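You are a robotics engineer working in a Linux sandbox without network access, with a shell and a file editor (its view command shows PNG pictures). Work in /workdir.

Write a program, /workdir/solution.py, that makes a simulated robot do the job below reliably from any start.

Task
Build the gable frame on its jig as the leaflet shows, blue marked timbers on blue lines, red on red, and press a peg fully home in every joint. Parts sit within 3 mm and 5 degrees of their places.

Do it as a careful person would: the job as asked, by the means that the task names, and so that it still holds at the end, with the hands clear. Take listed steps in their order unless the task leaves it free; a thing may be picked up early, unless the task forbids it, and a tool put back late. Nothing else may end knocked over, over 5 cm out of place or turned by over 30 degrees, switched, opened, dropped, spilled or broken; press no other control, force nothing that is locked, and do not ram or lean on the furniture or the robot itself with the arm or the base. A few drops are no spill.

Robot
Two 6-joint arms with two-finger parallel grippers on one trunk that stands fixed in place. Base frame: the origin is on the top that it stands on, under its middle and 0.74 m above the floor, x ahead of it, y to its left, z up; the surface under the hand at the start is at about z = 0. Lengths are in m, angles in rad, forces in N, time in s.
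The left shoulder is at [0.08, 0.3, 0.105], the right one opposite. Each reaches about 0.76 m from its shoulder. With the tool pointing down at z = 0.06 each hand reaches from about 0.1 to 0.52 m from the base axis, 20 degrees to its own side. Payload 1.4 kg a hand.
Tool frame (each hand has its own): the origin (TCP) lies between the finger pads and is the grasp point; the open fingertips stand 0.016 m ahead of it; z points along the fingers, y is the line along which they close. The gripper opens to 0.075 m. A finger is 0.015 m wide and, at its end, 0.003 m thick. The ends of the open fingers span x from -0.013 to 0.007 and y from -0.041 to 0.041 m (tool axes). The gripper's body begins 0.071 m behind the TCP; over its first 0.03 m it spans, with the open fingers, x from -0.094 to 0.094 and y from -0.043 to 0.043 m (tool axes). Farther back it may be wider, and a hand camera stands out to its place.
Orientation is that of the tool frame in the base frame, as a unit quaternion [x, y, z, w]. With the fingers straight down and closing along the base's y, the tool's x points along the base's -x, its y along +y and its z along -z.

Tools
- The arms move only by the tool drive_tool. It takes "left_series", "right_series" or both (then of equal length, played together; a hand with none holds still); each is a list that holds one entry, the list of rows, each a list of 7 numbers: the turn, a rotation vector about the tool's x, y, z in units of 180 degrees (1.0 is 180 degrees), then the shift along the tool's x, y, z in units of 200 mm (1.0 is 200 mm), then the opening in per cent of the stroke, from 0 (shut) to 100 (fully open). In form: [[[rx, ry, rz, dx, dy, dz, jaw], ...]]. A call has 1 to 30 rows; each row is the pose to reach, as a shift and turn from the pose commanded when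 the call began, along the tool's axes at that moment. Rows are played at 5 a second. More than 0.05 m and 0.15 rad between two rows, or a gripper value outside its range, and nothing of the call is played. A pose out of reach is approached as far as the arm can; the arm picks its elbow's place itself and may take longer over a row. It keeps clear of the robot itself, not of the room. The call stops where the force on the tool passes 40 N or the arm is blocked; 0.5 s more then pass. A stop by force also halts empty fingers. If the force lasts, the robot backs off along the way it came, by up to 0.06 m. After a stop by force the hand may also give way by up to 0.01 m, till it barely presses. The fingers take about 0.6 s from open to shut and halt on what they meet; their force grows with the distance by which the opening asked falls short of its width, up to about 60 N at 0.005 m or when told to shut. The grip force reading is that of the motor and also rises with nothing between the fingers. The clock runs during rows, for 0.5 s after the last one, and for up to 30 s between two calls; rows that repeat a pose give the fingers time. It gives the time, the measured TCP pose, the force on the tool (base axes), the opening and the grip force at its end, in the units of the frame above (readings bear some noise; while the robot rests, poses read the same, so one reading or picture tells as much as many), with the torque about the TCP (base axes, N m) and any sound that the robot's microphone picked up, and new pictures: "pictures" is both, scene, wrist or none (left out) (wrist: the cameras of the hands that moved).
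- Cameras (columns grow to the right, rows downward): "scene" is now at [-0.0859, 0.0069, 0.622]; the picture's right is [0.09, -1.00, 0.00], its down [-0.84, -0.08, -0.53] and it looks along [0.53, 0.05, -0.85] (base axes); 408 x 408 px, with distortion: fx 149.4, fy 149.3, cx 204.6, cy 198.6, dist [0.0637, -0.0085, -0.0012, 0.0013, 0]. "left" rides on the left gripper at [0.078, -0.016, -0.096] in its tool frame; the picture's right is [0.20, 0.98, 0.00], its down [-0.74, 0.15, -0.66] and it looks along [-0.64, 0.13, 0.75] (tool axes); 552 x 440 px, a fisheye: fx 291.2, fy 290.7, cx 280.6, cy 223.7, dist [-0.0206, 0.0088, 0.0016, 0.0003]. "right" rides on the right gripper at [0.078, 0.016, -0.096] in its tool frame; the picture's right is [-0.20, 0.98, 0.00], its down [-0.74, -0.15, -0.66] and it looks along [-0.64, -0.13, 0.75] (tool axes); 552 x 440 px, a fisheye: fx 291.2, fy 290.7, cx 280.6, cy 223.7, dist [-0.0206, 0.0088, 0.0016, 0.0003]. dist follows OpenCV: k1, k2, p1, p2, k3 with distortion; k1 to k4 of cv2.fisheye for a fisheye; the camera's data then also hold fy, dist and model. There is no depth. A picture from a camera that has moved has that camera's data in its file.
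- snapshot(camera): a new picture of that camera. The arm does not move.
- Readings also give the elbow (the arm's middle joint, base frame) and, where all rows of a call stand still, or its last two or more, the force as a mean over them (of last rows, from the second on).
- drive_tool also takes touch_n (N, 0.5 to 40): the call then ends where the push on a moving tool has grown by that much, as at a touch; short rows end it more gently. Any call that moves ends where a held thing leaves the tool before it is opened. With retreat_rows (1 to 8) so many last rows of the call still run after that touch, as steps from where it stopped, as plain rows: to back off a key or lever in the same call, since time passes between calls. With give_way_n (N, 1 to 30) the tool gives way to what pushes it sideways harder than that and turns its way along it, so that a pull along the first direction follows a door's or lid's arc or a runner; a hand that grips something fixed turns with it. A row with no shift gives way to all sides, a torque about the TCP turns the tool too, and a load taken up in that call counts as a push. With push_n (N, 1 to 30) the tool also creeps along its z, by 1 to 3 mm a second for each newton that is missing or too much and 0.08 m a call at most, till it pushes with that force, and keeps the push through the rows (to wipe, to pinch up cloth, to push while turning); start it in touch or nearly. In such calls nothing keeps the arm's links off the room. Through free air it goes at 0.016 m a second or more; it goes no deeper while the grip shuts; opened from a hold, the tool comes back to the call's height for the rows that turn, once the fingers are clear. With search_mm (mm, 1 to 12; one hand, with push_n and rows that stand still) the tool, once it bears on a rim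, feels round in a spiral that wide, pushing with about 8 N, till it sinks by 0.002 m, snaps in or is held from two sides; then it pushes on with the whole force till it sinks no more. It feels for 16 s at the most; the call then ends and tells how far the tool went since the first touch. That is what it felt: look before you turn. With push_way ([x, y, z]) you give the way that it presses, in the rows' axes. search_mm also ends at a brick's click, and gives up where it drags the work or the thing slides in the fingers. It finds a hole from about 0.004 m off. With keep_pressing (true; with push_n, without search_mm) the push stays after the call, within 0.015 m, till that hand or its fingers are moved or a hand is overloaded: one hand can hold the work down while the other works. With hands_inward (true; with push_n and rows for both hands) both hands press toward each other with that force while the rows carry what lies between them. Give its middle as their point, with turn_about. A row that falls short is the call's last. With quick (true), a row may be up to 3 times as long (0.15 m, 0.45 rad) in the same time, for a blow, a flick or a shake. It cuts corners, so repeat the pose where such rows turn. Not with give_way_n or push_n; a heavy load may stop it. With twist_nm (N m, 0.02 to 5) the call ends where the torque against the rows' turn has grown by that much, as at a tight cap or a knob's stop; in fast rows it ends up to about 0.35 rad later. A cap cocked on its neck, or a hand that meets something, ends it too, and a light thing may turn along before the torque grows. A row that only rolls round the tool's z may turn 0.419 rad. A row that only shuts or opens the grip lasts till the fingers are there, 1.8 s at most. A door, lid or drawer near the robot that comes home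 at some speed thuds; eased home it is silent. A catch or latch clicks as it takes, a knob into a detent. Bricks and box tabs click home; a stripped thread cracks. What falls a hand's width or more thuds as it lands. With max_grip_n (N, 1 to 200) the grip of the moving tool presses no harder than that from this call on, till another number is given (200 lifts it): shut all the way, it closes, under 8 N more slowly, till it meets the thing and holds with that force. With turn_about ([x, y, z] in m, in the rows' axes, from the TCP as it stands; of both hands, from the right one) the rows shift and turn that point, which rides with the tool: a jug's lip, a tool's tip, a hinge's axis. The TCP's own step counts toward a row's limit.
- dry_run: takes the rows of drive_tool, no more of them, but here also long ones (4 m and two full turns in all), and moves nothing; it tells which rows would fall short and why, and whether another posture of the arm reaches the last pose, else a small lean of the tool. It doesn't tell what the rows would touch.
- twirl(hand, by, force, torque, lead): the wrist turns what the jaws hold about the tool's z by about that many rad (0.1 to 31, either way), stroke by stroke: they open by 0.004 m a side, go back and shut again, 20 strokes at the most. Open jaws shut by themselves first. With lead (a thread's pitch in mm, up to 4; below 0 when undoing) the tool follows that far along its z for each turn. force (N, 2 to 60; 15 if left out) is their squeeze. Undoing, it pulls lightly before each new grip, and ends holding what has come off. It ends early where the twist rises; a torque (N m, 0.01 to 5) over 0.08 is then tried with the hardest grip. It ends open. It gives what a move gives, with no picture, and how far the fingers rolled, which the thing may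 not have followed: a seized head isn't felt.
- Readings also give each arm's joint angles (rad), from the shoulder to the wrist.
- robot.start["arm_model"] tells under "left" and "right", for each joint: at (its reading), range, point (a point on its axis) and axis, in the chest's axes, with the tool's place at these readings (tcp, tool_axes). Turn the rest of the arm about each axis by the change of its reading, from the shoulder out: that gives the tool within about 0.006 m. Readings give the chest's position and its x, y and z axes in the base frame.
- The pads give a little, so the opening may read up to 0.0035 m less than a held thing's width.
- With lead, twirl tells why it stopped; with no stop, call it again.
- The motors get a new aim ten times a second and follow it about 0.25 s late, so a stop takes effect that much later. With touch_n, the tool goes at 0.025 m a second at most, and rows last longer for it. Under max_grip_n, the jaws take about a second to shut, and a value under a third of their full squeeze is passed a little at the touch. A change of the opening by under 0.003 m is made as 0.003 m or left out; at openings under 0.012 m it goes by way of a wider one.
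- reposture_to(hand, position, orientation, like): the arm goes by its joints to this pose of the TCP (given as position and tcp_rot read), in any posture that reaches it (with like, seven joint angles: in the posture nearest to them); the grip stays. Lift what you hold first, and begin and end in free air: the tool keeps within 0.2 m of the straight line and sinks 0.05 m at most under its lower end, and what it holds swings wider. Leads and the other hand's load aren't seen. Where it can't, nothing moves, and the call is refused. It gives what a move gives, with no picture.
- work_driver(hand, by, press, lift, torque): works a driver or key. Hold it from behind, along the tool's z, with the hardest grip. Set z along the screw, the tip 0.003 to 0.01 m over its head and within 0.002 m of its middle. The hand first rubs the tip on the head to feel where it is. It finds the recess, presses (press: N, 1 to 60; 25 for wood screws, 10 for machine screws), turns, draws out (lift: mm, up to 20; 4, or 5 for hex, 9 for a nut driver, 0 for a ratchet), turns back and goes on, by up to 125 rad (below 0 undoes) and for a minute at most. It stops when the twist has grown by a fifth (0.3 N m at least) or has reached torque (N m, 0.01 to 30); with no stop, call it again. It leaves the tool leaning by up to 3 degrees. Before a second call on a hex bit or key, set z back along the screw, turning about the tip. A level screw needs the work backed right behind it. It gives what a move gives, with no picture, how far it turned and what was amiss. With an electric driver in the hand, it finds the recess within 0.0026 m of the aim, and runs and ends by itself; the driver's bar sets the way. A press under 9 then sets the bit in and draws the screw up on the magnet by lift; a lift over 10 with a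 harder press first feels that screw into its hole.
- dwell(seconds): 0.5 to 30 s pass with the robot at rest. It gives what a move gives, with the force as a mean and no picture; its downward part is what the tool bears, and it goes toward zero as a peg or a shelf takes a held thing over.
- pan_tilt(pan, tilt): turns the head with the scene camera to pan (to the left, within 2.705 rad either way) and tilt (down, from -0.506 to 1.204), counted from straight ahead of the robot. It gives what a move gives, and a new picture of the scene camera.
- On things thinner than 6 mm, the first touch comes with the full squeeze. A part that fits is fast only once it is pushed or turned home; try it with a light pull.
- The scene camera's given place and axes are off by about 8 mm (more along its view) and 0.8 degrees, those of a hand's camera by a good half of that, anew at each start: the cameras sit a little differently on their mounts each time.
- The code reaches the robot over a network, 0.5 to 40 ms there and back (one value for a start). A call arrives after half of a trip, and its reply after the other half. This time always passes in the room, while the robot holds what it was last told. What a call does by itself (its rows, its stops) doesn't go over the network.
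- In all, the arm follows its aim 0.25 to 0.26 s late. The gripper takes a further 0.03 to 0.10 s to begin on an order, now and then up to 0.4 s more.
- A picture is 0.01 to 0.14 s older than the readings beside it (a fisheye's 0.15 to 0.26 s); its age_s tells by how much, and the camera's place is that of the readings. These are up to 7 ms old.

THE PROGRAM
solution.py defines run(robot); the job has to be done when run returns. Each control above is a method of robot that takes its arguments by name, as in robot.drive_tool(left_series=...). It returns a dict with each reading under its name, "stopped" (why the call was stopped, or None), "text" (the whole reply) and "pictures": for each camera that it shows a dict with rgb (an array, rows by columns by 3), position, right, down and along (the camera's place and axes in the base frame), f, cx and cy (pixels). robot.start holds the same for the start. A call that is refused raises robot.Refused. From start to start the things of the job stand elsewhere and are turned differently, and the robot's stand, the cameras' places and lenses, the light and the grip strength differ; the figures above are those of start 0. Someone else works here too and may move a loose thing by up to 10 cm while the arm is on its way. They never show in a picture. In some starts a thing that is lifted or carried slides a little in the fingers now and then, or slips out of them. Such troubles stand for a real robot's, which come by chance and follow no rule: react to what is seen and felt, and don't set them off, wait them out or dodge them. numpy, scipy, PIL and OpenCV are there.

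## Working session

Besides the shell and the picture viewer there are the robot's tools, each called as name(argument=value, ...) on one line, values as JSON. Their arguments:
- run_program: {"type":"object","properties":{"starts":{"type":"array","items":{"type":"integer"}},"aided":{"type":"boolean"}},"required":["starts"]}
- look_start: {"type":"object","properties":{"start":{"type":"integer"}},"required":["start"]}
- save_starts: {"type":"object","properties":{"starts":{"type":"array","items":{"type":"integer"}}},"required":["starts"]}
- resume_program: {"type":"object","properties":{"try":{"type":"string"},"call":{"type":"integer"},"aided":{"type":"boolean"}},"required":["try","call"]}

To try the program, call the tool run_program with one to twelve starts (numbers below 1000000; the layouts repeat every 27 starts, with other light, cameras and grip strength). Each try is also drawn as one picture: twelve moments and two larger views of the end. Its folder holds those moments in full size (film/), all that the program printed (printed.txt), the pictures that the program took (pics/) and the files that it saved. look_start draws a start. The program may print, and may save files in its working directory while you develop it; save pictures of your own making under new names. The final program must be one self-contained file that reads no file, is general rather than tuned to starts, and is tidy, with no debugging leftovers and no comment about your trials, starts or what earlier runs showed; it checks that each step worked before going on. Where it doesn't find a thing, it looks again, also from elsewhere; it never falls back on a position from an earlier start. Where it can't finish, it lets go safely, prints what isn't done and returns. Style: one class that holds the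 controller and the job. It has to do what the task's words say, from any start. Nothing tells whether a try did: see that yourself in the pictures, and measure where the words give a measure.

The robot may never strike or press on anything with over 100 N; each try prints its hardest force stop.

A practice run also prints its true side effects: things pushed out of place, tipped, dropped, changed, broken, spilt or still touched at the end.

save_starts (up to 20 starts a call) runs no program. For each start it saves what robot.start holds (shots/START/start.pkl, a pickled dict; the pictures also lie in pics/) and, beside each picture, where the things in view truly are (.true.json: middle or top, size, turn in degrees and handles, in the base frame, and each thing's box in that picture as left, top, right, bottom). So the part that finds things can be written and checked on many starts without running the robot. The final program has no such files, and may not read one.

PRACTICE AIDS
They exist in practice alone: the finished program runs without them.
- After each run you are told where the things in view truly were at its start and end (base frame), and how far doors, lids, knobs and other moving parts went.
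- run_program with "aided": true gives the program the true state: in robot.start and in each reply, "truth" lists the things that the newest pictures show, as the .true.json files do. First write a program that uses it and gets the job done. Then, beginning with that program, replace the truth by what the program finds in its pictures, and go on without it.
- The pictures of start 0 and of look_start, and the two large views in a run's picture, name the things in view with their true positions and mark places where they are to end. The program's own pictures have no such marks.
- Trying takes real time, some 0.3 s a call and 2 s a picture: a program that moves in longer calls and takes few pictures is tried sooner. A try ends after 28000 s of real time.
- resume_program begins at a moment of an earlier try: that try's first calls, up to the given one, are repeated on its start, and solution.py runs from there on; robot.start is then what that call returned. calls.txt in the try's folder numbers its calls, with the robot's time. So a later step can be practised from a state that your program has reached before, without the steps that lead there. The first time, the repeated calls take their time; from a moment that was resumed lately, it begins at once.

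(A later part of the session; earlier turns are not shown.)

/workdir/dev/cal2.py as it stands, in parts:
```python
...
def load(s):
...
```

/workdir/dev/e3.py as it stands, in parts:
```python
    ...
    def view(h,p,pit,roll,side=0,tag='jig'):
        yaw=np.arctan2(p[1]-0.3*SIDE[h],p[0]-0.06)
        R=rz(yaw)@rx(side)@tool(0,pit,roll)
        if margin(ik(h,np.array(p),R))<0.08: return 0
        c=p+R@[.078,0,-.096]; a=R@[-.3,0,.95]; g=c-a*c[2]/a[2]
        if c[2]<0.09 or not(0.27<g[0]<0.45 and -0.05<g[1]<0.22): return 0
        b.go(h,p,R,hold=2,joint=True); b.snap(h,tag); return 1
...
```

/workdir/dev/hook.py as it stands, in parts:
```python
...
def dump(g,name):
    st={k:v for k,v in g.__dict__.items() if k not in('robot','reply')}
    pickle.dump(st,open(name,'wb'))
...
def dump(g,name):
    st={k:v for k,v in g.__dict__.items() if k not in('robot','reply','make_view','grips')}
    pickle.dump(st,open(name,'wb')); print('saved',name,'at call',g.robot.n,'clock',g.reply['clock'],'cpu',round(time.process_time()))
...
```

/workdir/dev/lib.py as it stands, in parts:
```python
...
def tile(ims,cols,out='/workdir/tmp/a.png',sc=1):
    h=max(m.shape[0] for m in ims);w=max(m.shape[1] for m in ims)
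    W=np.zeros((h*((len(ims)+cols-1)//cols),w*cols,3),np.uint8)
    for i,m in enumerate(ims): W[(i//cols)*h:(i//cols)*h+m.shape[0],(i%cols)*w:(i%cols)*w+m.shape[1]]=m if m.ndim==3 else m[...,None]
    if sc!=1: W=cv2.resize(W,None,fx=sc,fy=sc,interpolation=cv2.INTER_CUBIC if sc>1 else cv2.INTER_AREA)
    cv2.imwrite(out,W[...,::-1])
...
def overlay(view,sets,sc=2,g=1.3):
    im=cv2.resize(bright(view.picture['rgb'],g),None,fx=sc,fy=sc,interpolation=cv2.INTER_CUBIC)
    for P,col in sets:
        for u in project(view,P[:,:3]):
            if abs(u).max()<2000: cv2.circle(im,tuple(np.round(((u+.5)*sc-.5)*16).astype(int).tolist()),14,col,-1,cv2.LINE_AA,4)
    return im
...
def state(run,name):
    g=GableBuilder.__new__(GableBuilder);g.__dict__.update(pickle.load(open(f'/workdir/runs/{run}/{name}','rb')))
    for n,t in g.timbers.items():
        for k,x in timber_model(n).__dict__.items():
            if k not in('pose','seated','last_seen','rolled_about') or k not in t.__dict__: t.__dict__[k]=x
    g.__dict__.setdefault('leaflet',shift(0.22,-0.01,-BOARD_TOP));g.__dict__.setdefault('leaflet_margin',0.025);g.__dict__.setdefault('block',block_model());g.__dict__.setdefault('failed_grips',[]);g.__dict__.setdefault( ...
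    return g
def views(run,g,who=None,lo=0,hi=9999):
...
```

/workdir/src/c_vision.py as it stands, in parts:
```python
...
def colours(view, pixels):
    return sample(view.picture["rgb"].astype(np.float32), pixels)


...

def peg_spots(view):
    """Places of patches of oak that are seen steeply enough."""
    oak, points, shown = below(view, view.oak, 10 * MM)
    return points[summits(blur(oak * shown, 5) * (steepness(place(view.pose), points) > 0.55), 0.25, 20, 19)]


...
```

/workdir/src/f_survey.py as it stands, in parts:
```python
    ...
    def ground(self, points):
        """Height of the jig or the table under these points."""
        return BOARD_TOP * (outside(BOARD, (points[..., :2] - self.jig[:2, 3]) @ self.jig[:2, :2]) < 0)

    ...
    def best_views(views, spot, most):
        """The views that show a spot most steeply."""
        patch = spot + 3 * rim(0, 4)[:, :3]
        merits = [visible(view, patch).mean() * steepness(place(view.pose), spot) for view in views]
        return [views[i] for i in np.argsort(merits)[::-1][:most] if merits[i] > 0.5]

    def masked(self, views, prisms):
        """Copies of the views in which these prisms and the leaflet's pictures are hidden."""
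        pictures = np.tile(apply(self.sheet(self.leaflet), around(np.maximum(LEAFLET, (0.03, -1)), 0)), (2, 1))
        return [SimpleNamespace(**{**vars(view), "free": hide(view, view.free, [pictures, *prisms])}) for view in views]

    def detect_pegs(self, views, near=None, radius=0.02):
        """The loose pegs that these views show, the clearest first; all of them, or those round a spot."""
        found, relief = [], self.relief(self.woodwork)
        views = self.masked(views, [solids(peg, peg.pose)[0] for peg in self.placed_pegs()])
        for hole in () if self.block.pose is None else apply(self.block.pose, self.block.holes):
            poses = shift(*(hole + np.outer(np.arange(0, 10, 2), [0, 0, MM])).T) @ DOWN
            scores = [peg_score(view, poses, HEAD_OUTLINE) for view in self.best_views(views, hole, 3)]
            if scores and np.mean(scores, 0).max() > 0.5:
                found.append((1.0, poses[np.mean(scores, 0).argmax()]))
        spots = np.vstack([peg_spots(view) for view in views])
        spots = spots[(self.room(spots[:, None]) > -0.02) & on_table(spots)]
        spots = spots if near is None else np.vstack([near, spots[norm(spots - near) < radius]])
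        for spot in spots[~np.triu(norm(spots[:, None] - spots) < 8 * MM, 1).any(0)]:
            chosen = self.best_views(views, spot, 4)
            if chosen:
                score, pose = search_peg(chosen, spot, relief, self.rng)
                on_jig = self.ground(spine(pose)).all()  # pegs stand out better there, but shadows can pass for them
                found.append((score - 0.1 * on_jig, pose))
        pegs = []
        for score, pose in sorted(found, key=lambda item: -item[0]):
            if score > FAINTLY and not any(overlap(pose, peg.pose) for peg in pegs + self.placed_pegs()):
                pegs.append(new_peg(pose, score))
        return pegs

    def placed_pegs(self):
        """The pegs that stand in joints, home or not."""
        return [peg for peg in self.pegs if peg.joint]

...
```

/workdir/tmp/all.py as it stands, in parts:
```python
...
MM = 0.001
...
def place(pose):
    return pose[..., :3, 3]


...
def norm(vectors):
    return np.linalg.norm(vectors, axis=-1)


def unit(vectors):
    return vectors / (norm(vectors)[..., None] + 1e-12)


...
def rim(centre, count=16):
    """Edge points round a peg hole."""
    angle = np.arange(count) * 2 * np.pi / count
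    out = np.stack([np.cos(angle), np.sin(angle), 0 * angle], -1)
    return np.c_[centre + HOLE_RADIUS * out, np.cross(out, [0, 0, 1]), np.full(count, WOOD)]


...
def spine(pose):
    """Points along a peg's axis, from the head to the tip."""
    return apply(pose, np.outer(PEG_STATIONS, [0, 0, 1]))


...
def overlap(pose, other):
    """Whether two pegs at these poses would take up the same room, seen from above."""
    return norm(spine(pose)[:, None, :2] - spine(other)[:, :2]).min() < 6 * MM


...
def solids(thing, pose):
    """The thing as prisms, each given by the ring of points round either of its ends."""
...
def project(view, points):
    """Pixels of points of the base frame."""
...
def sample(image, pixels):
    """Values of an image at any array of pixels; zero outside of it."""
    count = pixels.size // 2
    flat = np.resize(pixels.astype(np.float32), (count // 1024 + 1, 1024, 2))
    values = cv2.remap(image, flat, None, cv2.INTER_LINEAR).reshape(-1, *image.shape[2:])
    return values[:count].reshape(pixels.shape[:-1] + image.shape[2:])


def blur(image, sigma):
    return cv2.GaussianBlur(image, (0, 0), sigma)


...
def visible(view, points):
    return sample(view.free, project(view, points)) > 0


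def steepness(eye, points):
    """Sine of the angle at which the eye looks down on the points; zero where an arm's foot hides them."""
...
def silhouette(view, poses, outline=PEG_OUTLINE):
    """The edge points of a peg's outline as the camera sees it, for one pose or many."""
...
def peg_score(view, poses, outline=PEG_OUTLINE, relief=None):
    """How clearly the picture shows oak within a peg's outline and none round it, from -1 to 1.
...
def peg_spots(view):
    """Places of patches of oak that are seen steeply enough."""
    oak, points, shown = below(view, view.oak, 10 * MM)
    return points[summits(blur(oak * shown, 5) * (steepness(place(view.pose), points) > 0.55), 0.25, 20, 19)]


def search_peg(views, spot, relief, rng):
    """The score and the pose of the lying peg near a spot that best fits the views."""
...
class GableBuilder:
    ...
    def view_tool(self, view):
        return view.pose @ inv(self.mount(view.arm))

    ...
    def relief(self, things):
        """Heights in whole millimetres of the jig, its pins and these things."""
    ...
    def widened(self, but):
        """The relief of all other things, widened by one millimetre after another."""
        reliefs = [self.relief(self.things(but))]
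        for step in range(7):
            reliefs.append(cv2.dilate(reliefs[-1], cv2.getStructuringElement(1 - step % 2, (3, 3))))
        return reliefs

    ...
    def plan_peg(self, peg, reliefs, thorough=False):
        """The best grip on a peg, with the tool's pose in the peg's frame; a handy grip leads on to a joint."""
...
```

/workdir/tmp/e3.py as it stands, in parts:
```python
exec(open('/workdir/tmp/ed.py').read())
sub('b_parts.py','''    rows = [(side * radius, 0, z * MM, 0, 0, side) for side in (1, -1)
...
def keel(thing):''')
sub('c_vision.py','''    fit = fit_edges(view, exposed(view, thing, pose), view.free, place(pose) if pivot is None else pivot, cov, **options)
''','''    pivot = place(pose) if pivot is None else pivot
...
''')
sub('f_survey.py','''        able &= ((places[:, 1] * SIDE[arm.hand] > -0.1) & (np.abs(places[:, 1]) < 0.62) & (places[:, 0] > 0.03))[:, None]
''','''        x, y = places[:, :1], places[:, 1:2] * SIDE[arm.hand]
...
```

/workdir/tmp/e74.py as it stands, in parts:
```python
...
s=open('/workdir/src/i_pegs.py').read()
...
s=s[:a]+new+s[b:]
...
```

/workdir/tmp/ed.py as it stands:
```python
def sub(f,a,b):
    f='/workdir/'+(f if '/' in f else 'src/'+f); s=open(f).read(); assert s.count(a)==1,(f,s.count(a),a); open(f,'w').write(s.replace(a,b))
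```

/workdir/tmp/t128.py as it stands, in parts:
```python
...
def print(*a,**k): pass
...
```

View /workdir/tmp/a.png

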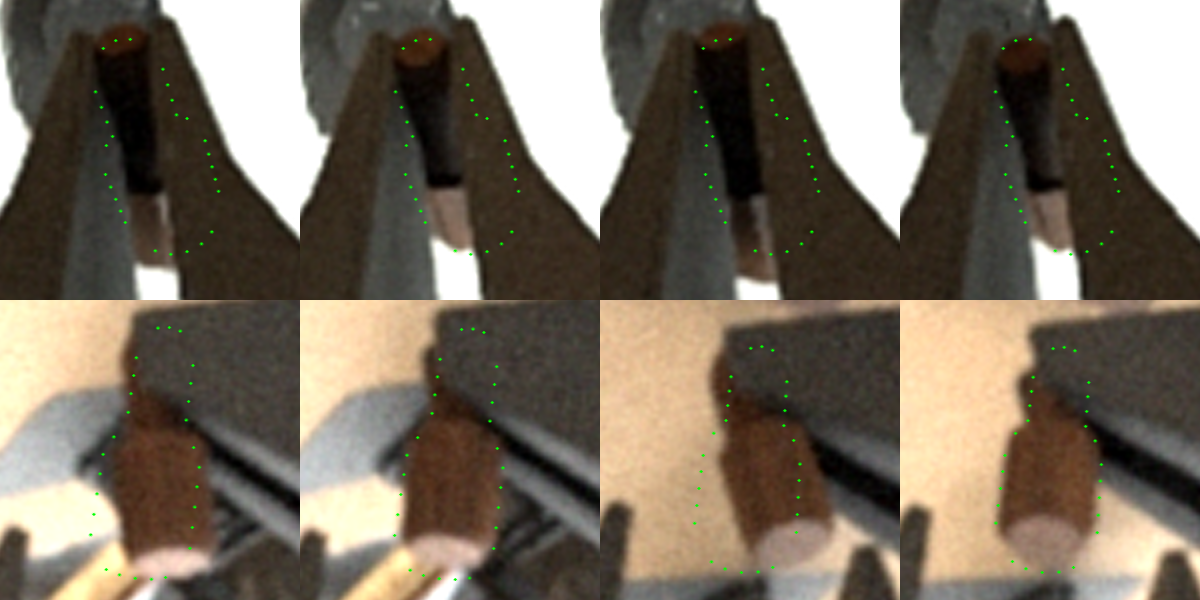

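```bash
cd /workdir; cat > tmp/t133.py <<'E'
exec(open('dev/lib.py').read())
run='044_start32'; g=state(run,'trouble676.pkl'); ims=[]
spot=np.array([.5236,.1206,.0185])
FAINTLY=0.3
for lo,hi in((669,669),(674,676),(680,733),(737,790),(791,879),(881,881)):
    V=views(run,g,None,lo,hi)
    for hand in('right','left'):
        W=[v for v in V if v.hand==hand]
        if not W: continue
        P=g.detect_pegs(W,spot,0.13)[:3]
        print(lo,hand,len(W),[((place(p.pose)*1e3).round().tolist(),round(float(p.score),2)) for p in P])
        for p in P:
            if norm(place(p.pose)-spot)<.015:
                print('     plan',g.plan_peg(p,g.widened(p)).cost, p.pose[:3,2])
                for v in g.best_views(W,spot,2):
                    u=project(v,spot[None])[0].astype(int); im=overlay(v,[(silhouette(v,p.pose),(0,255,0))],sc=3)
                    ims.append(np.pad(im,((120,120),(120,120),(0,0)))[u[1]*3:u[1]*3+240,u[0]*3:u[0]*3+240])
tile(ims[:15],5)
E
python3 tmp/t133.py
```

```text
669 right 1 []
674 left 2 [([455.0, 45.0, 19.0], 0.56), ([523.0, 120.0, 19.0], 0.5), ([547.0, 224.0, 7.0], 0.44)]
     plan 6.70368345608533 [ 0.501 -0.865  0.   ]
680 right 12 [([457.0, 51.0, 19.0], 0.67), ([523.0, 121.0, 19.0], 0.57), ([512.0, -6.0, 19.0], 0.32)]
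     plan 6.5951240178854835 [ 0.566 -0.825  0.   ]
680 left 14 [([523.0, 120.0, 19.0], 0.59), ([557.0, 75.0, 7.0], 0.4), ([560.0, 205.0, 7.0], 0.38)]
     plan 6.66782386015506 [ 0.526 -0.851  0.   ]
737 right 12 [([517.0, -4.0, 19.0], 0.5)]
737 left 13 [([522.0, 122.0, 19.0], 0.48), ([559.0, 136.0, 7.0], 0.42), ([561.0, 206.0, 7.0], 0.39)]
     plan 6.629534847846732 [ 0.531 -0.848  0.   ]
791 right 21 [([523.0, 122.0, 19.0], 0.6), ([547.0, 210.0, 19.0], 0.45), ([561.0, 213.0, 7.0], 0.44)]
     plan 6.558247195480691 [ 0.576 -0.818  0.   ]
791 left 23 [([524.0, 121.0, 19.0], 0.62), ([558.0, 74.0, 7.0], 0.41), ([559.0, 159.0, 7.0], 0.4)]
     plan 6.704530719104025 [ 0.503 -0.864  0.   ]
881 left 1 [([526.0, 120.0, 19.0], 0.69), ([559.0, 119.0, 7.0], 0.58), ([439.0, 141.0, 19.0], 0.49)]
     plan 6.702908661394315 [ 0.519 -0.855  0.   ]
```

View /workdir/tmp/a.png

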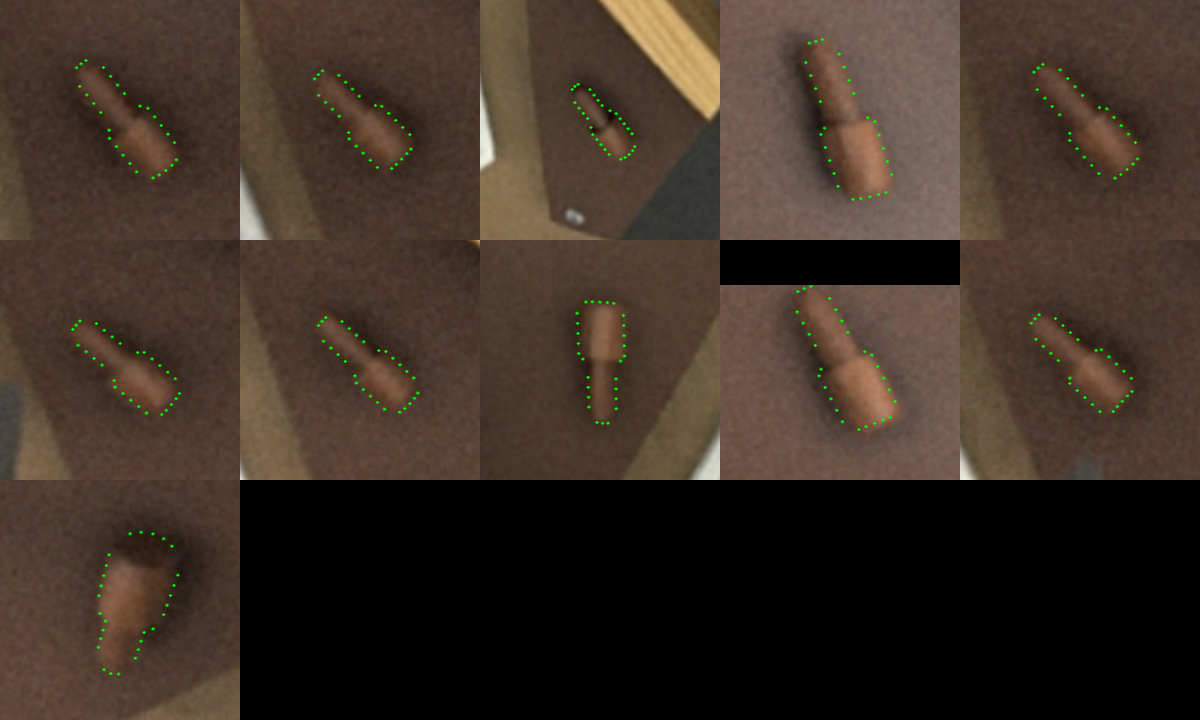

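```bash
cd /workdir; cat > tmp/t134.py <<'E'
exec(open('dev/lib.py').read())
FAINTLY=0.3
ims=[];ims2=[];ims3=[]
for run,st,lo,hi,hand,spot in (('044_start32','trouble676.pkl',674,676,'left',(523,120)),('044_start32','trouble676.pkl',680,733,'right',(523,120)),('044_start32','trouble676.pkl',674,676,'left',(455,45)),('044_start32','trouble676.pkl',680,733,'right',(457,51)),
   ('043_start33','trouble717.pkl',669,717,'right',(379,59)),('043_start33','trouble717.pkl',669,717,'left',(466,-7)),('043_start28','p9.pkl',731,778,'left',(380,1)),('043_start28','p9.pkl',731,778,'left',(259,-44))):
    g=state(run,st); g.pegs=g.placed_pegs(); spot=np.r_[spot,18.5]*MM
    W=[v for v in views(run,g,None,lo,hi) if v.hand==hand]
    p=g.detect_pegs(W,spot,0.01)[0]; B=g.best_views(W,spot,4); print(run,p.score+.1,[peg_score(v,p.pose[None],relief=g.relief(g.woodwork)).round(2) for v in B],[peg_score(v,p.pose[None]).round(2) for v in B])
    for v,out in ((B[0],ims),(B[-1],ims3)):
      u=project(v,spot[None])[0].astype(int); im=overlay(v,[(silhouette(v,p.pose),(0,255,0))],sc=2)
      o=cv2.resize(np.uint8(v.oak*255),None,fx=2,fy=2)
      out.append(np.vstack([np.pad(m,((80,80),(80,80),(0,0)))[u[1]*2:u[1]*2+160,u[0]*2:u[0]*2+160] for m in (im,np.dstack([o]*3))]))
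tile(ims+ims3,8)
E
python3 tmp/t134.py
```

```text
044_start32 0.5962078583892647 [array([0.61]), array([0.58])] [array([0.61]), array([0.58])]
044_start32 0.6729876830081599 [array([0.68])] [array([0.68])]
044_start32 0.6576720735334592 [array([0.66])] [array([0.53])]
044_start32 0.7680917928530601 [array([0.77])] [array([0.7])]
043_start33 0.6686200477388686 [array([0.67]), array([0.21]), array([0.26]), array([0.23])] [array([0.67]), array([0.04]), array([0.]), array([-0.13])]Traceback (most recent call last):
  File "/workdir/tmp/t134.py", line 8, in <module>
    p=g.detect_pegs(W,spot,0.01)[0]; B=g.best_views(W,spot,4); print(run,p.score+.1,[peg_score(v,p.pose[None],relief=g.relief(g.woodwork)).round(2) for v in B],[peg_score(v,p.pose[None]).round(2) for v in B])
      ~~~~~~~~~~~~~~~~~~~~~~~~~~^^^
IndexError: list index out of range
```

```bash
cd /workdir; cat > tmp/t134.py <<'E'
exec(open('dev/lib.py').read())
FAINTLY=0.3
ims=[];ims2=[];ims3=[]
for run,st,lo,hi,hand,spot in (('044_start32','trouble676.pkl',674,676,'left',(523,120)),('044_start32','trouble676.pkl',680,733,'right',(523,120)),('044_start32','trouble676.pkl',674,676,'left',(455,45)),('044_start32','trouble676.pkl',680,733,'right',(457,51)),
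   ('043_start33','trouble717.pkl',669,717,'right',(379,59)),('043_start33','trouble717.pkl',669,717,'left',(466,-7)),('043_start28','p9.pkl',731,778,'left',(380,1)),('043_start28','p9.pkl',731,778,'left',(259,-44))):
    g=state(run,st); g.pegs=g.placed_pegs(); spot=np.r_[spot,18.5]*MM
    W=[v for v in views(run,g,None,lo,hi) if v.hand==hand]
    p=min(g.detect_pegs(W,spot,0.035),key=lambda p:norm(place(p.pose)-spot))
    M=g.masked(W,[solids(peg, peg.pose)[0] for peg in g.placed_pegs()]); s=place(p.pose)
    patch = s + 3 * rim(0, 4)[:, :3]
    print(run,(s*1e3).round(),round(p.score+.1,2),[(v.n,round(visible(v,patch).mean(),1),round(float(steepness(place(v.pose),s)),2),round(float(peg_score(v,p.pose[None],relief=g.relief(g.woodwork))[0]),2)) for v in M if visible(v,patch).mean()>0 and steepness(place(v.pose),s)>.35])
    B=sorted(M,key=lambda v:-peg_score(v,p.pose[None],relief=g.relief(g.woodwork))[0])
    for v,out in ((B[0],ims),(B[1],ims3)):
      u=project(v,s[None])[0].astype(int).clip(0,(551,439)); im=overlay(v,[(silhouette(v,p.pose),(0,255,0))],sc=2)
      o=cv2.resize(np.uint8(v.oak*255),None,fx=2,fy=2)
      out.append(np.vstack([np.pad(m,((80,80),(80,80),(0,0)))[u[1]*2:u[1]*2+160,u[0]*2:u[0]*2+160] for m in (im,np.dstack([o]*3))]))
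tile(ims+ims3,8)
E
python3 tmp/t134.py | sed 's/np.float64//g'
```

```text
044_start32 [523. 120.  19.] 0.6 [(674, (1.0), 0.8, 0.57), (676, (1.0), 0.88, 0.62)]
044_start32 [523. 121.  19.] 0.67 [(691, (1.0), 0.58, 0.68)]
044_start32 [455.  45.  19.] 0.66 [(674, (0.5), 0.92, 0.31), (676, (1.0), 0.99, 0.66)]
044_start32 [457.  51.  19.] 0.77 [(691, (0.2), 0.7, 0.0), (707, (0.8), 0.99, 0.77)]
043_start33 [379.  59.  19.] 0.67 [(671, (0.5), 0.66, -0.07), (677, (0.5), 0.46, 0.29), (683, (0.5), 0.64, 0.23), (687, (1.0), 0.98, 0.67), (691, (0.5), 0.58, 0.13)]
043_start33 [467.  -7.  19.] 0.67 [(713, (0.5), 0.54, 0.11), (717, (0.5), 0.64, 0.67)]
043_start28 [380.   1.  19.] 0.68 [(764, (0.8), 0.65, 0.36), (776, (0.8), 0.68, 0.68)]
043_start28 [260. -45.  19.] 0.66 [(774, (0.5), 0.57, 0.71)]
```

View /workdir/tmp/a.png

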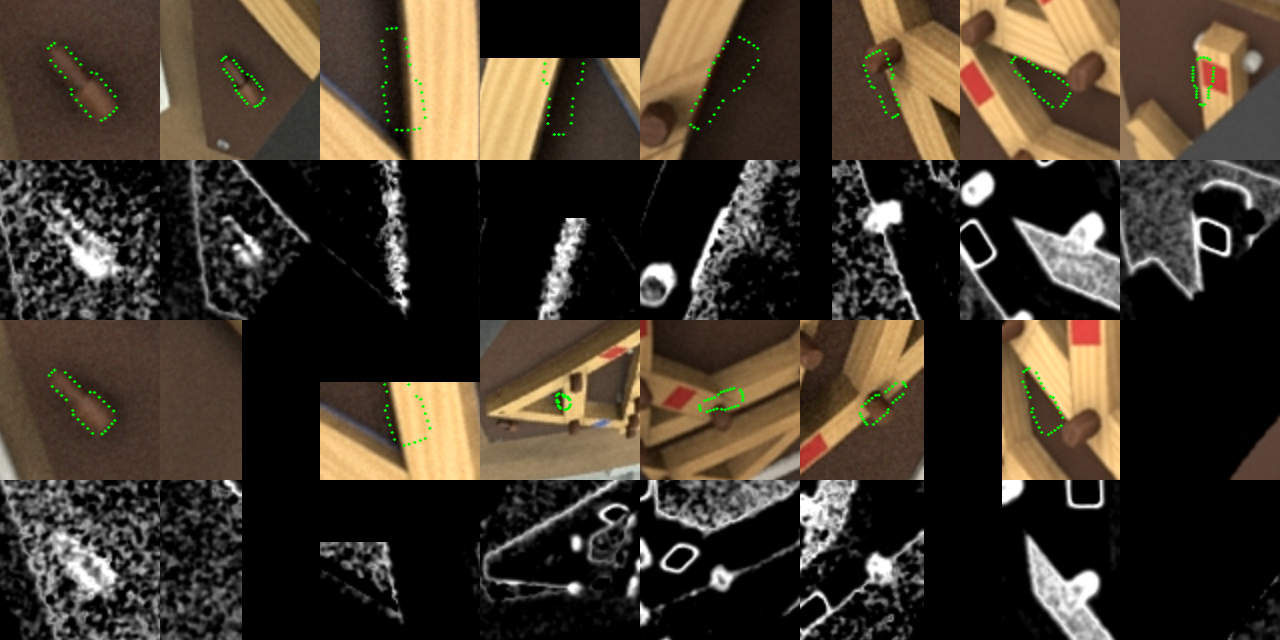

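```bash
cd /workdir; cat > tmp/t135.py <<'E'
exec(open('dev/lib.py').read())
import re
cv2.setNumThreads(0)
FAINTLY=0.35
out=[]
for run in sys.argv[2:]:
    log=open(f'runs/{run}/log.txt').read()
    sv=[(m[0],int(m[1])) for m in re.findall(r'saved (\S+) at call (\d+)',log)]
    real=[];last=None
    for l in log.split('\n'):
        m=re.match(r'peg (\d+) \S+ \w+ \S+ \w+ \[\s*(\S+)\s+(\S+)\s+(\S+)\s*\]',l)
        if m: last=np.array([float(x) for x in m.groups()])
        if re.match(r'\s+picked',l) and last is not None: real.append(last)
    real=np.array(real).reshape(-1,4)
    t7=[n for s,n in sv if s=='t7.pkl']
    groups={}
    for f in sorted(glob.glob(f'runs/{run}/v/*.pkl')):
        d=pickle.load(open(f,'rb')); n=d['n']
        kind='stock' if 'take_stock' in d['who'] else 'round' if 'look_round' in d['who'] else 'close' if 'close_in' in d['who'] and 'reach_for' in d['who'] else None
        if kind is None or n<45 and kind!='stock': continue
        key=next((k for k,x in groups.items() if k[0]==kind and k[1]==d['hand'] and kind!='close' and n-x[-1]<6),(kind,d['hand'],n))
        groups.setdefault(key,[]).append(n)
    for (kind,hand,_),ns in groups.items():
        before=[s for s in sv if s[1]<=ns[0]]
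        g=state(run,before[-1][0] if before else 'survey.pkl'); g.pegs=g.placed_pegs()
        W=[v for v in views(run,g,None,ns[0],ns[-1]) if v.hand==hand]
        near=None
        if kind=='close':
            near=place(g.view_tool(W[0]))*(1,1,0)+(0,0,.0185)
            if not g.ground(near): continue
        M=g.masked(W,[solids(peg, peg.pose)[0] for peg in g.placed_pegs()]); relief=g.relief(g.woodwork)
        spots=np.vstack([peg_spots(v) for v in M]); spots=spots[g.ground(spots)>0]
        if near is not None: spots=np.vstack([near,spots[norm(spots-near)<0.05]])
        found=[]
        for spot in spots[~np.triu(norm(spots[:, None] - spots) < 8 * MM, 1).any(0)]:
            chosen=g.best_views(M,spot,4)
            if chosen:
                s,p=search_peg(chosen,spot,relief,g.rng)
                if s>0.45 and g.ground(spine(p)).all(): found.append((s,p,[v.n for v in chosen]))
        keep=[]
        for s,p,c in sorted(found,key=lambda f:-f[0]):
            if not any(overlap(p,k) for k in keep+[x.pose for x in g.placed_pegs()]):
                keep.append(p)
                true=bool(len(real)) and ((norm(real[:,1:3]*MM-place(p)[:2])<0.012)&(real[:,0]>ns[0]-8)&(real[:,3]>15)).any()
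                out.append(dict(run=run,state=before[-1][0] if before else 'survey.pkl',kind=kind,score=s,pose=p,ns=c,true=true,group=ns))
    pickle.dump(out,open(sys.argv[1],'wb'))
E
(timeout 570 python3 tmp/t135.py tmp/c1.pkl 044_start32 044_start43 044_start29 044_start34 043_start33 043_start28 044_start31 044_start35 040_start8 & timeout 570 python3 tmp/t135.py tmp/c2.pkl 040_start7 042_start19 042_start2 042_start16 042_start1 040_start10 040_start5 044_start36 043_start46 043_start42 042_start15; wait); python3 -c "
import pickle
O=pickle.load(open('tmp/c1.pkl','rb'))+pickle.load(open('tmp/c2.pkl','rb'));print(len(O),sum(o['true'] for o in O),{o['run'] for o in O})"
```

```text
310 32 {'044_start29', '044_start32', '044_start34', '040_start7', '042_start16', '044_start43', '042_start2', '042_start19'}
```

```bash
cd /workdir; cat > tmp/t136.py <<'E'
exec(open('dev/lib.py').read())
O=pickle.load(open('tmp/c1.pkl','rb'))+pickle.load(open('tmp/c2.pkl','rb'))
cache={};G={}
for o in O:
    k=(o['run'],o['state'])
    if k not in G: G.clear(); cache.clear(); G[k]=state(*k); G[k].pegs=G[k].placed_pegs()
    g=G[k]; F=[]
    for n in o['ns']:
        if n not in cache: cache[n]=g.masked(views(o['run'],g,None,n,n),[solids(peg, peg.pose)[0] for peg in g.placed_pegs()])[0]
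        v=cache[n]; p=o['pose']
        red=np.log(blur(np.float32(v.picture['rgb'][...,0]),1)+4)
        e=silhouette(v,p); inward=unit(np.cross(place(v.pose)-e[:,:3],e[:,3:6]))
        ring=project(v,e[:,:3]-3*MM*inward); core=project(v,spine(p)[1:-1])
        oak=sample(v.oak,core)*(sample(v.free,core)>0)
        dark=np.percentile(sample(red,ring),25); c=sample(red,core)-dark
        F.append([np.median(c),oak.mean(),(oak*np.clip(c/0.2,0,1)).mean(),(np.minimum(oak*2,1)*np.clip(c/0.2,0,1)).mean()])
    o['f']=np.mean(F,0); o['crop']=None
    u=project(v,place(p)[None])[0].astype(int).clip(0,(551,439)); im=overlay(v,[(silhouette(v,p)[::2],(0,255,0))],sc=2)
    o['crop']=np.pad(im,((70,70),(70,70),(0,0)))[u[1]*2:u[1]*2+140,u[0]*2:u[0]*2+140].copy()
pickle.dump(O,open('tmp/c3.pkl','wb'))
for o in O:
    if o['true']: print('T',o['run'][4:],o['kind'],o['ns'],round(o['score'],2),o['f'])
N=sorted([o for o in O if not o['true']],key=lambda o:-o['score']-0.4*o['f'][3])[:24]
for o in N: print('F',o['run'][4:],o['kind'],o['ns'],round(o['score'],2),o['f'],(place(o['pose'])*1e3).round())
tile([o['crop'] for o in N],8)
E
python3 tmp/t136.py
```

```text
T start32 close [346] 0.91 [0.435 0.83  0.827 0.997]
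T start32 close [397] 0.91 [0.558 0.933 0.933 1.   ]
T start32 round [676, 674, 680, 682] 0.63 [0.612 0.553 0.553 0.871]
T start32 stock [731, 721, 710] 0.64 [0.792 0.379 0.379 0.594]
T start32 round [739, 737] 0.57 [0.439 0.636 0.541 0.798]
T start32 stock [785, 771, 787] 0.49 [0.458 0.66  0.63  0.871]
T start32 stock [822] 0.7 [0.584 0.554 0.554 0.993]
T start32 stock [857, 845, 865, 877] 0.72 [0.558 0.678 0.657 0.901]
T start32 close [881] 0.79 [0.562 0.916 0.89  0.914]
T start32 close [894] 0.91 [0.697 0.734 0.734 0.899]
T start43 round [613, 615] 0.74 [0.563 0.381 0.381 0.662]
T start43 close [617] 0.89 [0.64 0.89 0.89 1.  ]
T start43 close [723] 0.84 [0.471 0.914 0.914 1.   ]
T start43 round [729, 727] 0.85 [0.5   0.624 0.624 0.84 ]
T start43 close [731] 0.82 [0.588 0.854 0.854 1.   ]
T start29 close [535] 0.95 [0.489 0.671 0.671 0.799]
T start29 round [539, 541] 0.86 [0.507 0.614 0.614 0.758]
T start29 close [543] 0.96 [0.452 0.64  0.64  0.782]
T start7 round [754] 0.61 [0.283 0.803 0.728 0.784]
T start7 stock [770, 778, 761, 759] 0.77 [0.5   0.523 0.511 0.691]
T start7 close [836] 0.76 [0.322 0.2   0.2   0.2  ]
T start7 round [843, 841] 0.76 [0.691 0.761 0.761 0.992]
T start7 close [846] 0.77 [0.481 0.976 0.773 0.79 ]
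T start7 round [852, 850] 0.67 [0.58  0.491 0.491 0.773]
T start7 close [855] 0.86 [0.406 0.748 0.648 0.8  ]
T start7 close [868] 0.94 [0.302 0.379 0.379 0.677]
T start7 round [872, 874] 0.86 [0.497 0.477 0.477 0.83 ]
T start7 close [876] 0.93 [0.468 0.609 0.609 0.902]
T start2 close [587] 0.94 [0.563 0.771 0.771 0.883]
T start2 round [591, 593] 0.93 [0.539 0.768 0.768 0.929]
T start2 close [595] 0.96 [0.477 0.733 0.733 0.901]
T start16 close [610] 0.76 [0.777 0.646 0.646 0.877]
F start32 stock [707] 0.77 [3.144 0.576 0.576 0.7  ] [457.  51.  19.]
F start19 round [757] 0.74 [0.087 0.65  0.288 0.395] [463.  79.  19.]
F start16 round [596] 0.56 [0.424 0.438 0.438 0.778] [458.  99.  19.]
F start29 round [608] 0.66 [0.935 0.326 0.326 0.527] [236.  38.  19.]
F start32 stock [691] 0.61 [0.304 0.314 0.314 0.594] [515. 134.  19.]
F start32 round [737] 0.68 [0.079 0.356 0.181 0.356] [398. -59.  19.]
F start29 round [590] 0.57 [0.951 0.494 0.494 0.618] [312. -40.  19.]
F start29 round [606] 0.72 [0.043 0.459 0.121 0.135] [300.  53.  19.]
F start32 round [682] 0.72 [0.836 0.095 0.095 0.132] [ 414. -110.   19.]
F start16 round [596] 0.61 [0.368 0.348 0.249 0.338] [403. -58.  20.]
F start29 round [588] 0.74 [0.997 0.    0.    0.   ] [165.  -9.  19.]
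F start16 stock [676] 0.56 [1.01  0.218 0.218 0.421] [532. 172.  19.]
F start29 round [541] 0.7 [-0.951  0.531  0.     0.   ] [277. -14.  19.]
F start7 close [846] 0.7 [-0.19   0.285  0.     0.   ] [496.  24.  19.]
F start7 round [754] 0.56 [0.875 0.224 0.224 0.345] [431. -43.  19.]
F start7 round [430] 0.68 [-0.348  0.63   0.024  0.047] [392. -19.  19.]
F start32 stock [82] 0.49 [0.784 0.269 0.269 0.522] [548. -75.  19.]
F start32 stock [707, 691] 0.46 [0.145 0.789 0.506 0.577] [382.  -6.  19.]
F start16 round [662] 0.58 [0.081 0.391 0.155 0.276] [480.  81.  19.]
F start7 stock [801] 0.55 [0.842 0.215 0.215 0.336] [294. -44.  19.]
F start43 round [705] 0.68 [0.068 0.381 0.    0.   ] [387.  -9.  22.]
F start32 stock [873] 0.57 [0.718 0.143 0.143 0.252] [ 255. -106.   19.]
F start16 stock [676] 0.67 [-0.368  0.465  0.     0.   ] [387.  54.  19.]
F start32 round [682] 0.67 [-0.164  0.359  0.     0.   ] [389. -69.  19.]
```

```bash
cd /workdir; python3 - <<'E'
exec(open('tmp/ed.py').read())
sub('c_vision.py','''def peg_spots(view):''','''def shine(view, pose):
    """The share of a peg's spine that is oak and brighter than the dark ground round it; shadows have little."""
    edges = silhouette(view, pose)
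    ring = project(view, edges[:, :3] - 3 * MM * unit(np.cross(place(view.pose) - edges[:, :3], edges[:, 3:6])))
    core = project(view, spine(pose)[1:-1])
    ground = np.percentile(np.where(sample(view.free, ring), colours(view, ring)[:, 0], 255), 25)
    brighter = np.clip(np.log((colours(view, core)[:, 0] + 4) / (ground + 4)) / 0.2, 0, 1)
    return (brighter * np.minimum(2 * sample(view.oak, core), 1) * sample(view.free, core)).mean()


def peg_spots(view):''')
sub('f_survey.py','''                on_jig = self.ground(spine(pose)).all()  # pegs stand out better there, but shadows can pass for them
                found.append((score - 0.1 * on_jig, pose))
''','''                if self.ground(spine(pose)).all():  # the jig's own hue is close to that of oak
                    score += 0.4 * (np.mean([shine(view, pose) for view in chosen]) - 0.7)
                found.append((score, pose))
''')
E
cat > tmp/t137.py <<'E'
exec(open('dev/lib.py').read())
O=pickle.load(open('tmp/c3.pkl','rb'))
cache={};G={}
for o in O:
    k=(o['run'],o['state'])
    if k not in G: G.clear(); cache.clear(); G[k]=state(*k); G[k].pegs=G[k].placed_pegs()
    g=G[k]; F=[]
    for n in o['ns']:
        if n not in cache: cache[n]=g.masked(views(o['run'],g,None,n,n),[solids(peg, peg.pose)[0] for peg in g.placed_pegs()])[0]
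        F.append(shine(cache[n],o['pose']))
    o['new']=o['score']+0.4*(np.mean(F)-0.7)
print(np.sort([o['new'] for o in O if o['true']]))
N=sorted([o for o in O if not o['true']],key=lambda o:-o['new'])[:8]
print(np.array([o['new'] for o in N]),[(o['run'][4:],o['ns']) for o in N]); tile([o['crop'] for o in N],8)
E
python3 tmp/t137.py; grep -n "def sample" -A10 src/c_vision.py;  f() { grep -vE "measured|tip |clearance|saved" runs/$1/log.txt | awk -v a="$2" -v b="$3" '$0~a{p=1} p{print} $0~b{if(p)exit}' | cut -c1-150; }; f 044_start43 "^peg 3[0-3][0-9]" "^peg 39[0-9]" | tail -62
```

```text
[0.556 0.564 0.583 0.611 0.614 0.695 0.697 0.724 0.761 0.803 0.812 0.815 0.834 0.872 0.876 0.883 0.894 0.904 0.907 0.924 0.939 0.944 0.992 0.993 0.994 1.01  1.01  1.011
 1.022 1.025 1.026 1.04 ]
[0.628 0.595 0.589 0.57  0.533 0.488 0.459 0.458] [('start19', [757]), ('start16', [596]), ('start29', [608]), ('start32', [691]), ('start29', [590]), ('start32', [707]), ('start29', [588]), ('start16', [662])]
36:def sample(image, pixels):
37-    """Values of an image at any array of pixels; zero outside of it."""
38-    count = pixels.size // 2
39-    flat = np.resize(pixels.astype(np.float32), (count // 1024 + 1, 1024, 2))
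40-    values = cv2.remap(image, flat, None, cv2.INTER_LINEAR).reshape(-1, *image.shape[2:])
41-    return values[:count].reshape(pixels.shape[:-1] + image.shape[2:])
42-
43-
44-def blur(image, sigma):
45-    return cv2.GaussianBlur(image, (0, 0), sigma)
46-
   entered 0 [ 4.  -0.  41.4]
     603 [-0.1  0.1  0.5]
  checked 606 19 0.9 0.93 [ 0.   0.  -0.4]
peg 606 6.8 right 0.013 False [490.795 -35.966  30.149] [ 1.     0.017 -0.005] None
TROUBLE a peg has moved 609
peg 615 3.4 right 0.008 True [487.655 -17.343  18.5  ] [-1. -0.  0.] None
    descended [1.7 0.6 6.5]
    again [1.3 0.6 1.7]
   picked 622 0.79 0.0066
   joint ('tie beam', 'red post', (0, -105)) 0.26 1.2 nominal [ 5.133  0.    40.932]
   across 629 11 1.0 [-1.7 -0.  -1.4]
     633 [ 0.1  1.9 37.4]
     634 [ 0.2  1.1 23.4]
     635 [ 0.1  1.4 24.6]
     636 [ 1.1  1.  24.2]
     639 [-0.5  0.4  2.9]
   entered 0 [ 4.5 -0.  41.9]
     641 [-0.2  0.  -2.4]
  checked 644 17 0.81 0.94 [0.1 0.2 2.1]
peg 644 -17.8 right 0.013 True [370.557 -23.89   34.092] [0.257 0.    0.966] None
  checked 647 19 0.9 0.79 [ 0.3 -0.4  0.1]
peg 647 13.5 right 0.035 False [ 470.063 -135.954    6.5  ] [0.248 0.963 0.106] None
    descended [ 1.  -0.3  3. ]
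   picked 653 0.91 0.034
peg 659 0.7 right 0.008 True [ 399.624 -175.207    6.5  ] [-0.989  0.     0.149] None
    descended [-0.3 -0.7  1.9]
   picked 665 0.97 0.0065
   joint ('tie beam', 'blue post', (0, 105)) 0.26 1.1 nominal [ 5.133  0.    40.932]
   across 672 11 1.0 [-1.6 -0.  -0.1]
     676 [-1.2 -1.7 35.7]
     677 [-1.1  1.1 22.2]
     678 [ 1.2  0.9 25.3]
     679 [-0.3  1.3 25.2]
     682 [ 1.  -0.1  3.3]
   entered 0 [ 5.3 -0.4 40.6]
     684 [-0.2 -0.3 -0.5]
  checked 687 20 0.95 0.89 [ 0.   0.  -0.2]
peg 687 23.5 right 0 False [559.839 -19.499  13.427] [ 0.58   0.477 -0.661] [-0.001 -0.064  0.   ]
    descended [-0.3 -0.4  1.6]
peg 698 11.4 right 0.013 False [571.771 -36.711  10.938] [ 0.663  0.066 -0.746] None
TROUBLE a peg has moved 700
peg 707 22.7 right 0.008 False [571.404 -36.864  10.938] [ 0.704  0.    -0.711] None
    descended [-2.3 -0.6  1.9]
TROUBLE the right arm does not reach there 712
peg 721 5.2 right 0.008 True [520.794 -36.218  18.5  ] [ 0.955  0.    -0.296] None
TROUBLE a peg has moved 723
peg 729 7.1 right 0.013 False [525.108 -29.706  18.5  ] [ 0.9    0.    -0.435] None
    descended [-2.3 -0.   0.6]
   picked 735 0.72 0.0109
peg 741 0.8 right 0.008 True [ 459.622 -175.71     6.5  ] [-1.  0.  0.] None
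    descended [-0.2 -0.4  1.4]
   picked 747 0.92 0.0065
   joint ('blue rafter', 'red rafter', (150, 0)) 0.4 1.8 nominal [ 8.908  0.    40.616]
   across 754 11 1.0 [-1.7 -0.  -0.8]
     758 [ 0.  -1.  41.1]
     759 [-0.   0.1 22.4]
     762 [0.  0.4 4.7]
   entered 0 [ 6.4  0.3 40.4]
     764 [ 0.2  0.5 -0.2]
  checked 767 21 1.0 0.9 [ 0.   0.  -0.1]
inspect 769 set()
The frame is built and every peg is home.
```

```bash
cd /workdir; grep -vE "clearance|saved" runs/044_start43/log.txt | grep -B112 "does not find its hole" | grep -v "measured" | cut -c1-120 | awk '{$1=$1};1' | tr '\n' '|'; echo;  grep -vE "clearance|saved" runs/044_start43/log.txt | grep -B112 "does not find its hole" | grep "measured" | cut -c13-120 | awk '{$1=$1};1' | tr '\n' '|'; python3 tmp/t102.py 044
```

```text
279 [-0.7 0.5 6.3]|tip [0. 0. 0.]|entered 1 [ 5.9 -0. 39.9]|281 [-0.2 -0. -0.7]|checked 284 21 1.0 0.87 [ 0.1 0.1 -0.1]|peg 284 0.9 right 0.008 True [ 468.128 -431.789 6.5 ] [-0.989 0. 0.149] None|descended [-0.3 0.3 1.6]|picked 291 0.96 0.0065|joint ('tie beam', 'blue rafter', (0, 150)) 0.26 1.0 nominal [ 5.133 0. 40.932]|across 298 11 1.0 [-1.2 -0. -1.3]|302 [-1.8 -1.9 37.2]|303 [-1.5 0.9 23.4]|304 [ 1.7 -0. 25. ]|305 [-0.2 0.6 25.9]|308 [1. 0.1 5. ]|tip [0. 0. 0.]|entered 0 [ 4.5 0.1 38.8]|310 [-0.2 0.1 -0.3]|checked 313 20 0.95 0.95 [ 0. -0.1 0.2]|peg 313 1.0 right 0.008 True [ 283.798 -401.534 6.5 ] [ 0.955 0. -0.296] None|descended [-0.6 -0.3 1.8]|picked 320 0.95 0.0066|joint ('red rafter', 'collar beam', (72, -78)) 0.4 1.6 nominal [ 8.908 0. 40.616]|across 327 6 0.75 [ 2. -0. -1.7]|331 [-3.6 -1.6 38.4]|332 [-0.2 1.5 20.1]|333 [ 2.1 1.4 25.9]|334 [ 0.7 -1.4 25.4]|337 [-1.2 -0.9 20.2]|tip [1. 1. 1.]|338 [-0.8 -1.4 36.5]|339 [-1.5 -0.3 22.5]|340 [-1.2 0.7 22. ]|341 [ 0.4 -0.3 22.1]|344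 [-1.3 -0.2 19.3]|tip [1. 1. 1.]|345 [-1.3 -0.5 33.5]|346 [-1.4 0.7 21. ]|347 [-0.4 -0.2 24.9]|350 [-0.4 -0.3 19. ]|tip [1. 1. 1.]|351 [-0.7 -0.2 33.8]|352 [-0.9 0.2 21.6]|355 [-0.2 0.3 19. ]|tip [1. 1. 1.]|356 [ 0.4 -0.5 36.3]|357 [-0.5 0.5 21. ]|360 [-0.4 0.7 18.9]|tip [1. 1. 1.]|361 [ 0.9 0.5 36.3]|362 [ 0. 1.5 22.9]|363 [-1.1 2. 20.7]|364 [ 1.5 -0.7 25.6]|365 [-0.8 -0.2 21.9]|368 [-0.4 0.4 19. ]|tip [1. 1. 1.]|369 [-0.1 0.1 37.9]|370 [-0.6 0.8 22.7]|371 [-0.4 1.1 22.9]|372 [ 1. -1. 23.4]|373 [-0.9 0.1 22.5]|376 [-1.8 1. 19. ]|tip [1. 1. 1.]|377 [-1.1 0.6 35.7]|378 [-1.5 0.4 21.6]|379 [-2.1 0.6 20.2]|380 [-0.6 0.5 24.7]|383 [-2. 0.6 18.9]|tip [1. 1. 1.]|384 [-2.1 0.6 33.4]|385 [-1.5 0.9 21.8]|386 [-1.2 0.4 19.5]|387 [-0.6 0.4 22.4]|390 [ 2.1 -1.5 19.2]|tip [1. 1. 1.]|TROUBLE a peg does not find its hole 391|
9 0.9 [ 3.9 0.1 40.1]|7 0.7 [ 3.9 0.1 40.1]|10 1.0 [ 3.8 0.2 40. ]|9 0.9 [ 3.8 0.3 40. ]|7 0.64 [10.1 -0. 38.3]|0 0.0 [10.1 -0. 38.3]|1 0.09 [10.1 -0. 38.3]|1 0.09 [10.1 -0. 38.3]|0 0.0 [ 9.5 0.2 39.5]|0 0.0 [ 9.5 0.2 39.5]|1 0.09 [ 9.5 0.2 39.5]|2 0.18 [ 9.5 0.2 39.5]|0 0.0 [ 9.3 0.2 39.9]|0 0.0 [ 9.3 0.2 39.9]|2 0.18 [ 9.3 0.2 39.9]|0 0.0 [ 9.3 0.2 39.9]|1 0.09 [ 9.3 0.2 39.9]|0 0.0 [ 9.3 0.2 39.9]|2 0.18 [ 9.3 0.2 39.9]|0 0.0 [ 9.3 0.2 39.8]|1 0.09 [ 9.3 0.2 39.8]|0 0.0 [ 9.3 0.2 39.8]|0 0.0 [ 9.3 0.2 39.8]|0 0.0 [ 9.3 0.2 39.8]|0 0.0 [ 9.4 0.2 39.8]|1 0.09 [ 9.4 0.2 39.8]|2 0.18 [ 9.4 0.2 39.8]|1 0.09 [ 9.4 0.2 39.8]|1 0.09 [ 9.4 0.2 39.8]|0 0.0 [ 9.4 0.2 39.8]|1 0.09 [ 9.4 0.2 39.8]|0 0.0 [ 9.4 0.2 39.8]|1 0.09 [ 9.4 0.2 39.8]|0 0.0 [ 9.4 0.2 39.7]|1 0.09 [ 9.4 0.2 39.7]|1 0.09 [ 9.4 0.2 39.7]|1 0.09 [ 9.4 0.2 39.7]|132 first-attempt success 0.8 later 0.59375
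rim: hover [-0.46  0.26 24.32] [1.13 0.81 1.83] land [-0.73 -0.04 18.83] [1.57 0.82 1.17]
ok : hover [-0.15  0.07 24.75] [1.34 0.71 2.11]
29 4 15 [0.83 0.06] [0.89 0.6 ]
31 4 15 [-0.54 -0.54] [0.35 0.61]
32 2 13 [0.18 1.19] [0.46 0.23]
34 7 18 [ 0.04 -0.6 ] [3.68 0.61]
35 2 13 [-1.3  -1.37] [0.47 0.03]
36 2 13 [-2.22 -0.52] [2.51 1.13]
39 2 13 [-0.24 -0.53] [0.27 0.45]
40 0 11  
43 10 21 [-0.33 -0.12] [1.42 0.55]
[2 5 6 8 7 2 3 0]
[ 2  5  8 12  1  2  2  1] [ 0  0  3 12 14  4  0  0]
(np.float64(-65.0), np.float64(-105.0)) 10 0.9 [-1.04  0.78]
(np.float64(-65.0), np.float64(105.0)) 11 0.82 [-2.84  0.05]
(np.float64(0.0), np.float64(-150.0)) 10 0.9 [-0.93  1.69]
(np.float64(0.0), np.float64(-105.0)) 10 0.9 [-2.05  0.02]
(np.float64(0.0), np.float64(-40.0)) 11 0.82 [-2.07 -0.18]
(np.float64(0.0), np.float64(40.0)) 9 1.0 [nan nan]
(np.float64(0.0), np.float64(105.0)) 11 0.82 [-1.11  0.55]
(np.float64(0.0), np.float64(150.0)) 11 0.82 [0.88 0.66]
(np.float64(72.0), np.float64(-78.0)) 22 0.41 [-0.31 -0.32]
(np.float64(72.0), np.float64(78.0)) 13 0.69 [-1.54 -0.65]
(np.float64(150.0), np.float64(0.0)) 14 0.64 [0.1  0.16]/workdir/tmp/t102.py:27: RuntimeWarning: Mean of empty slice.
  m=(A[:,1]==j[0])&(A[:,2]==j[1]); r=m&(A[:,4]==0); print(j,m.sum(),A[m,4].mean().round(2),A[r,8:10].mean(0))
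numpy/_core/_methods.py:136: RuntimeWarning: invalid value encountered in divide
  ret = um.true_divide(
```

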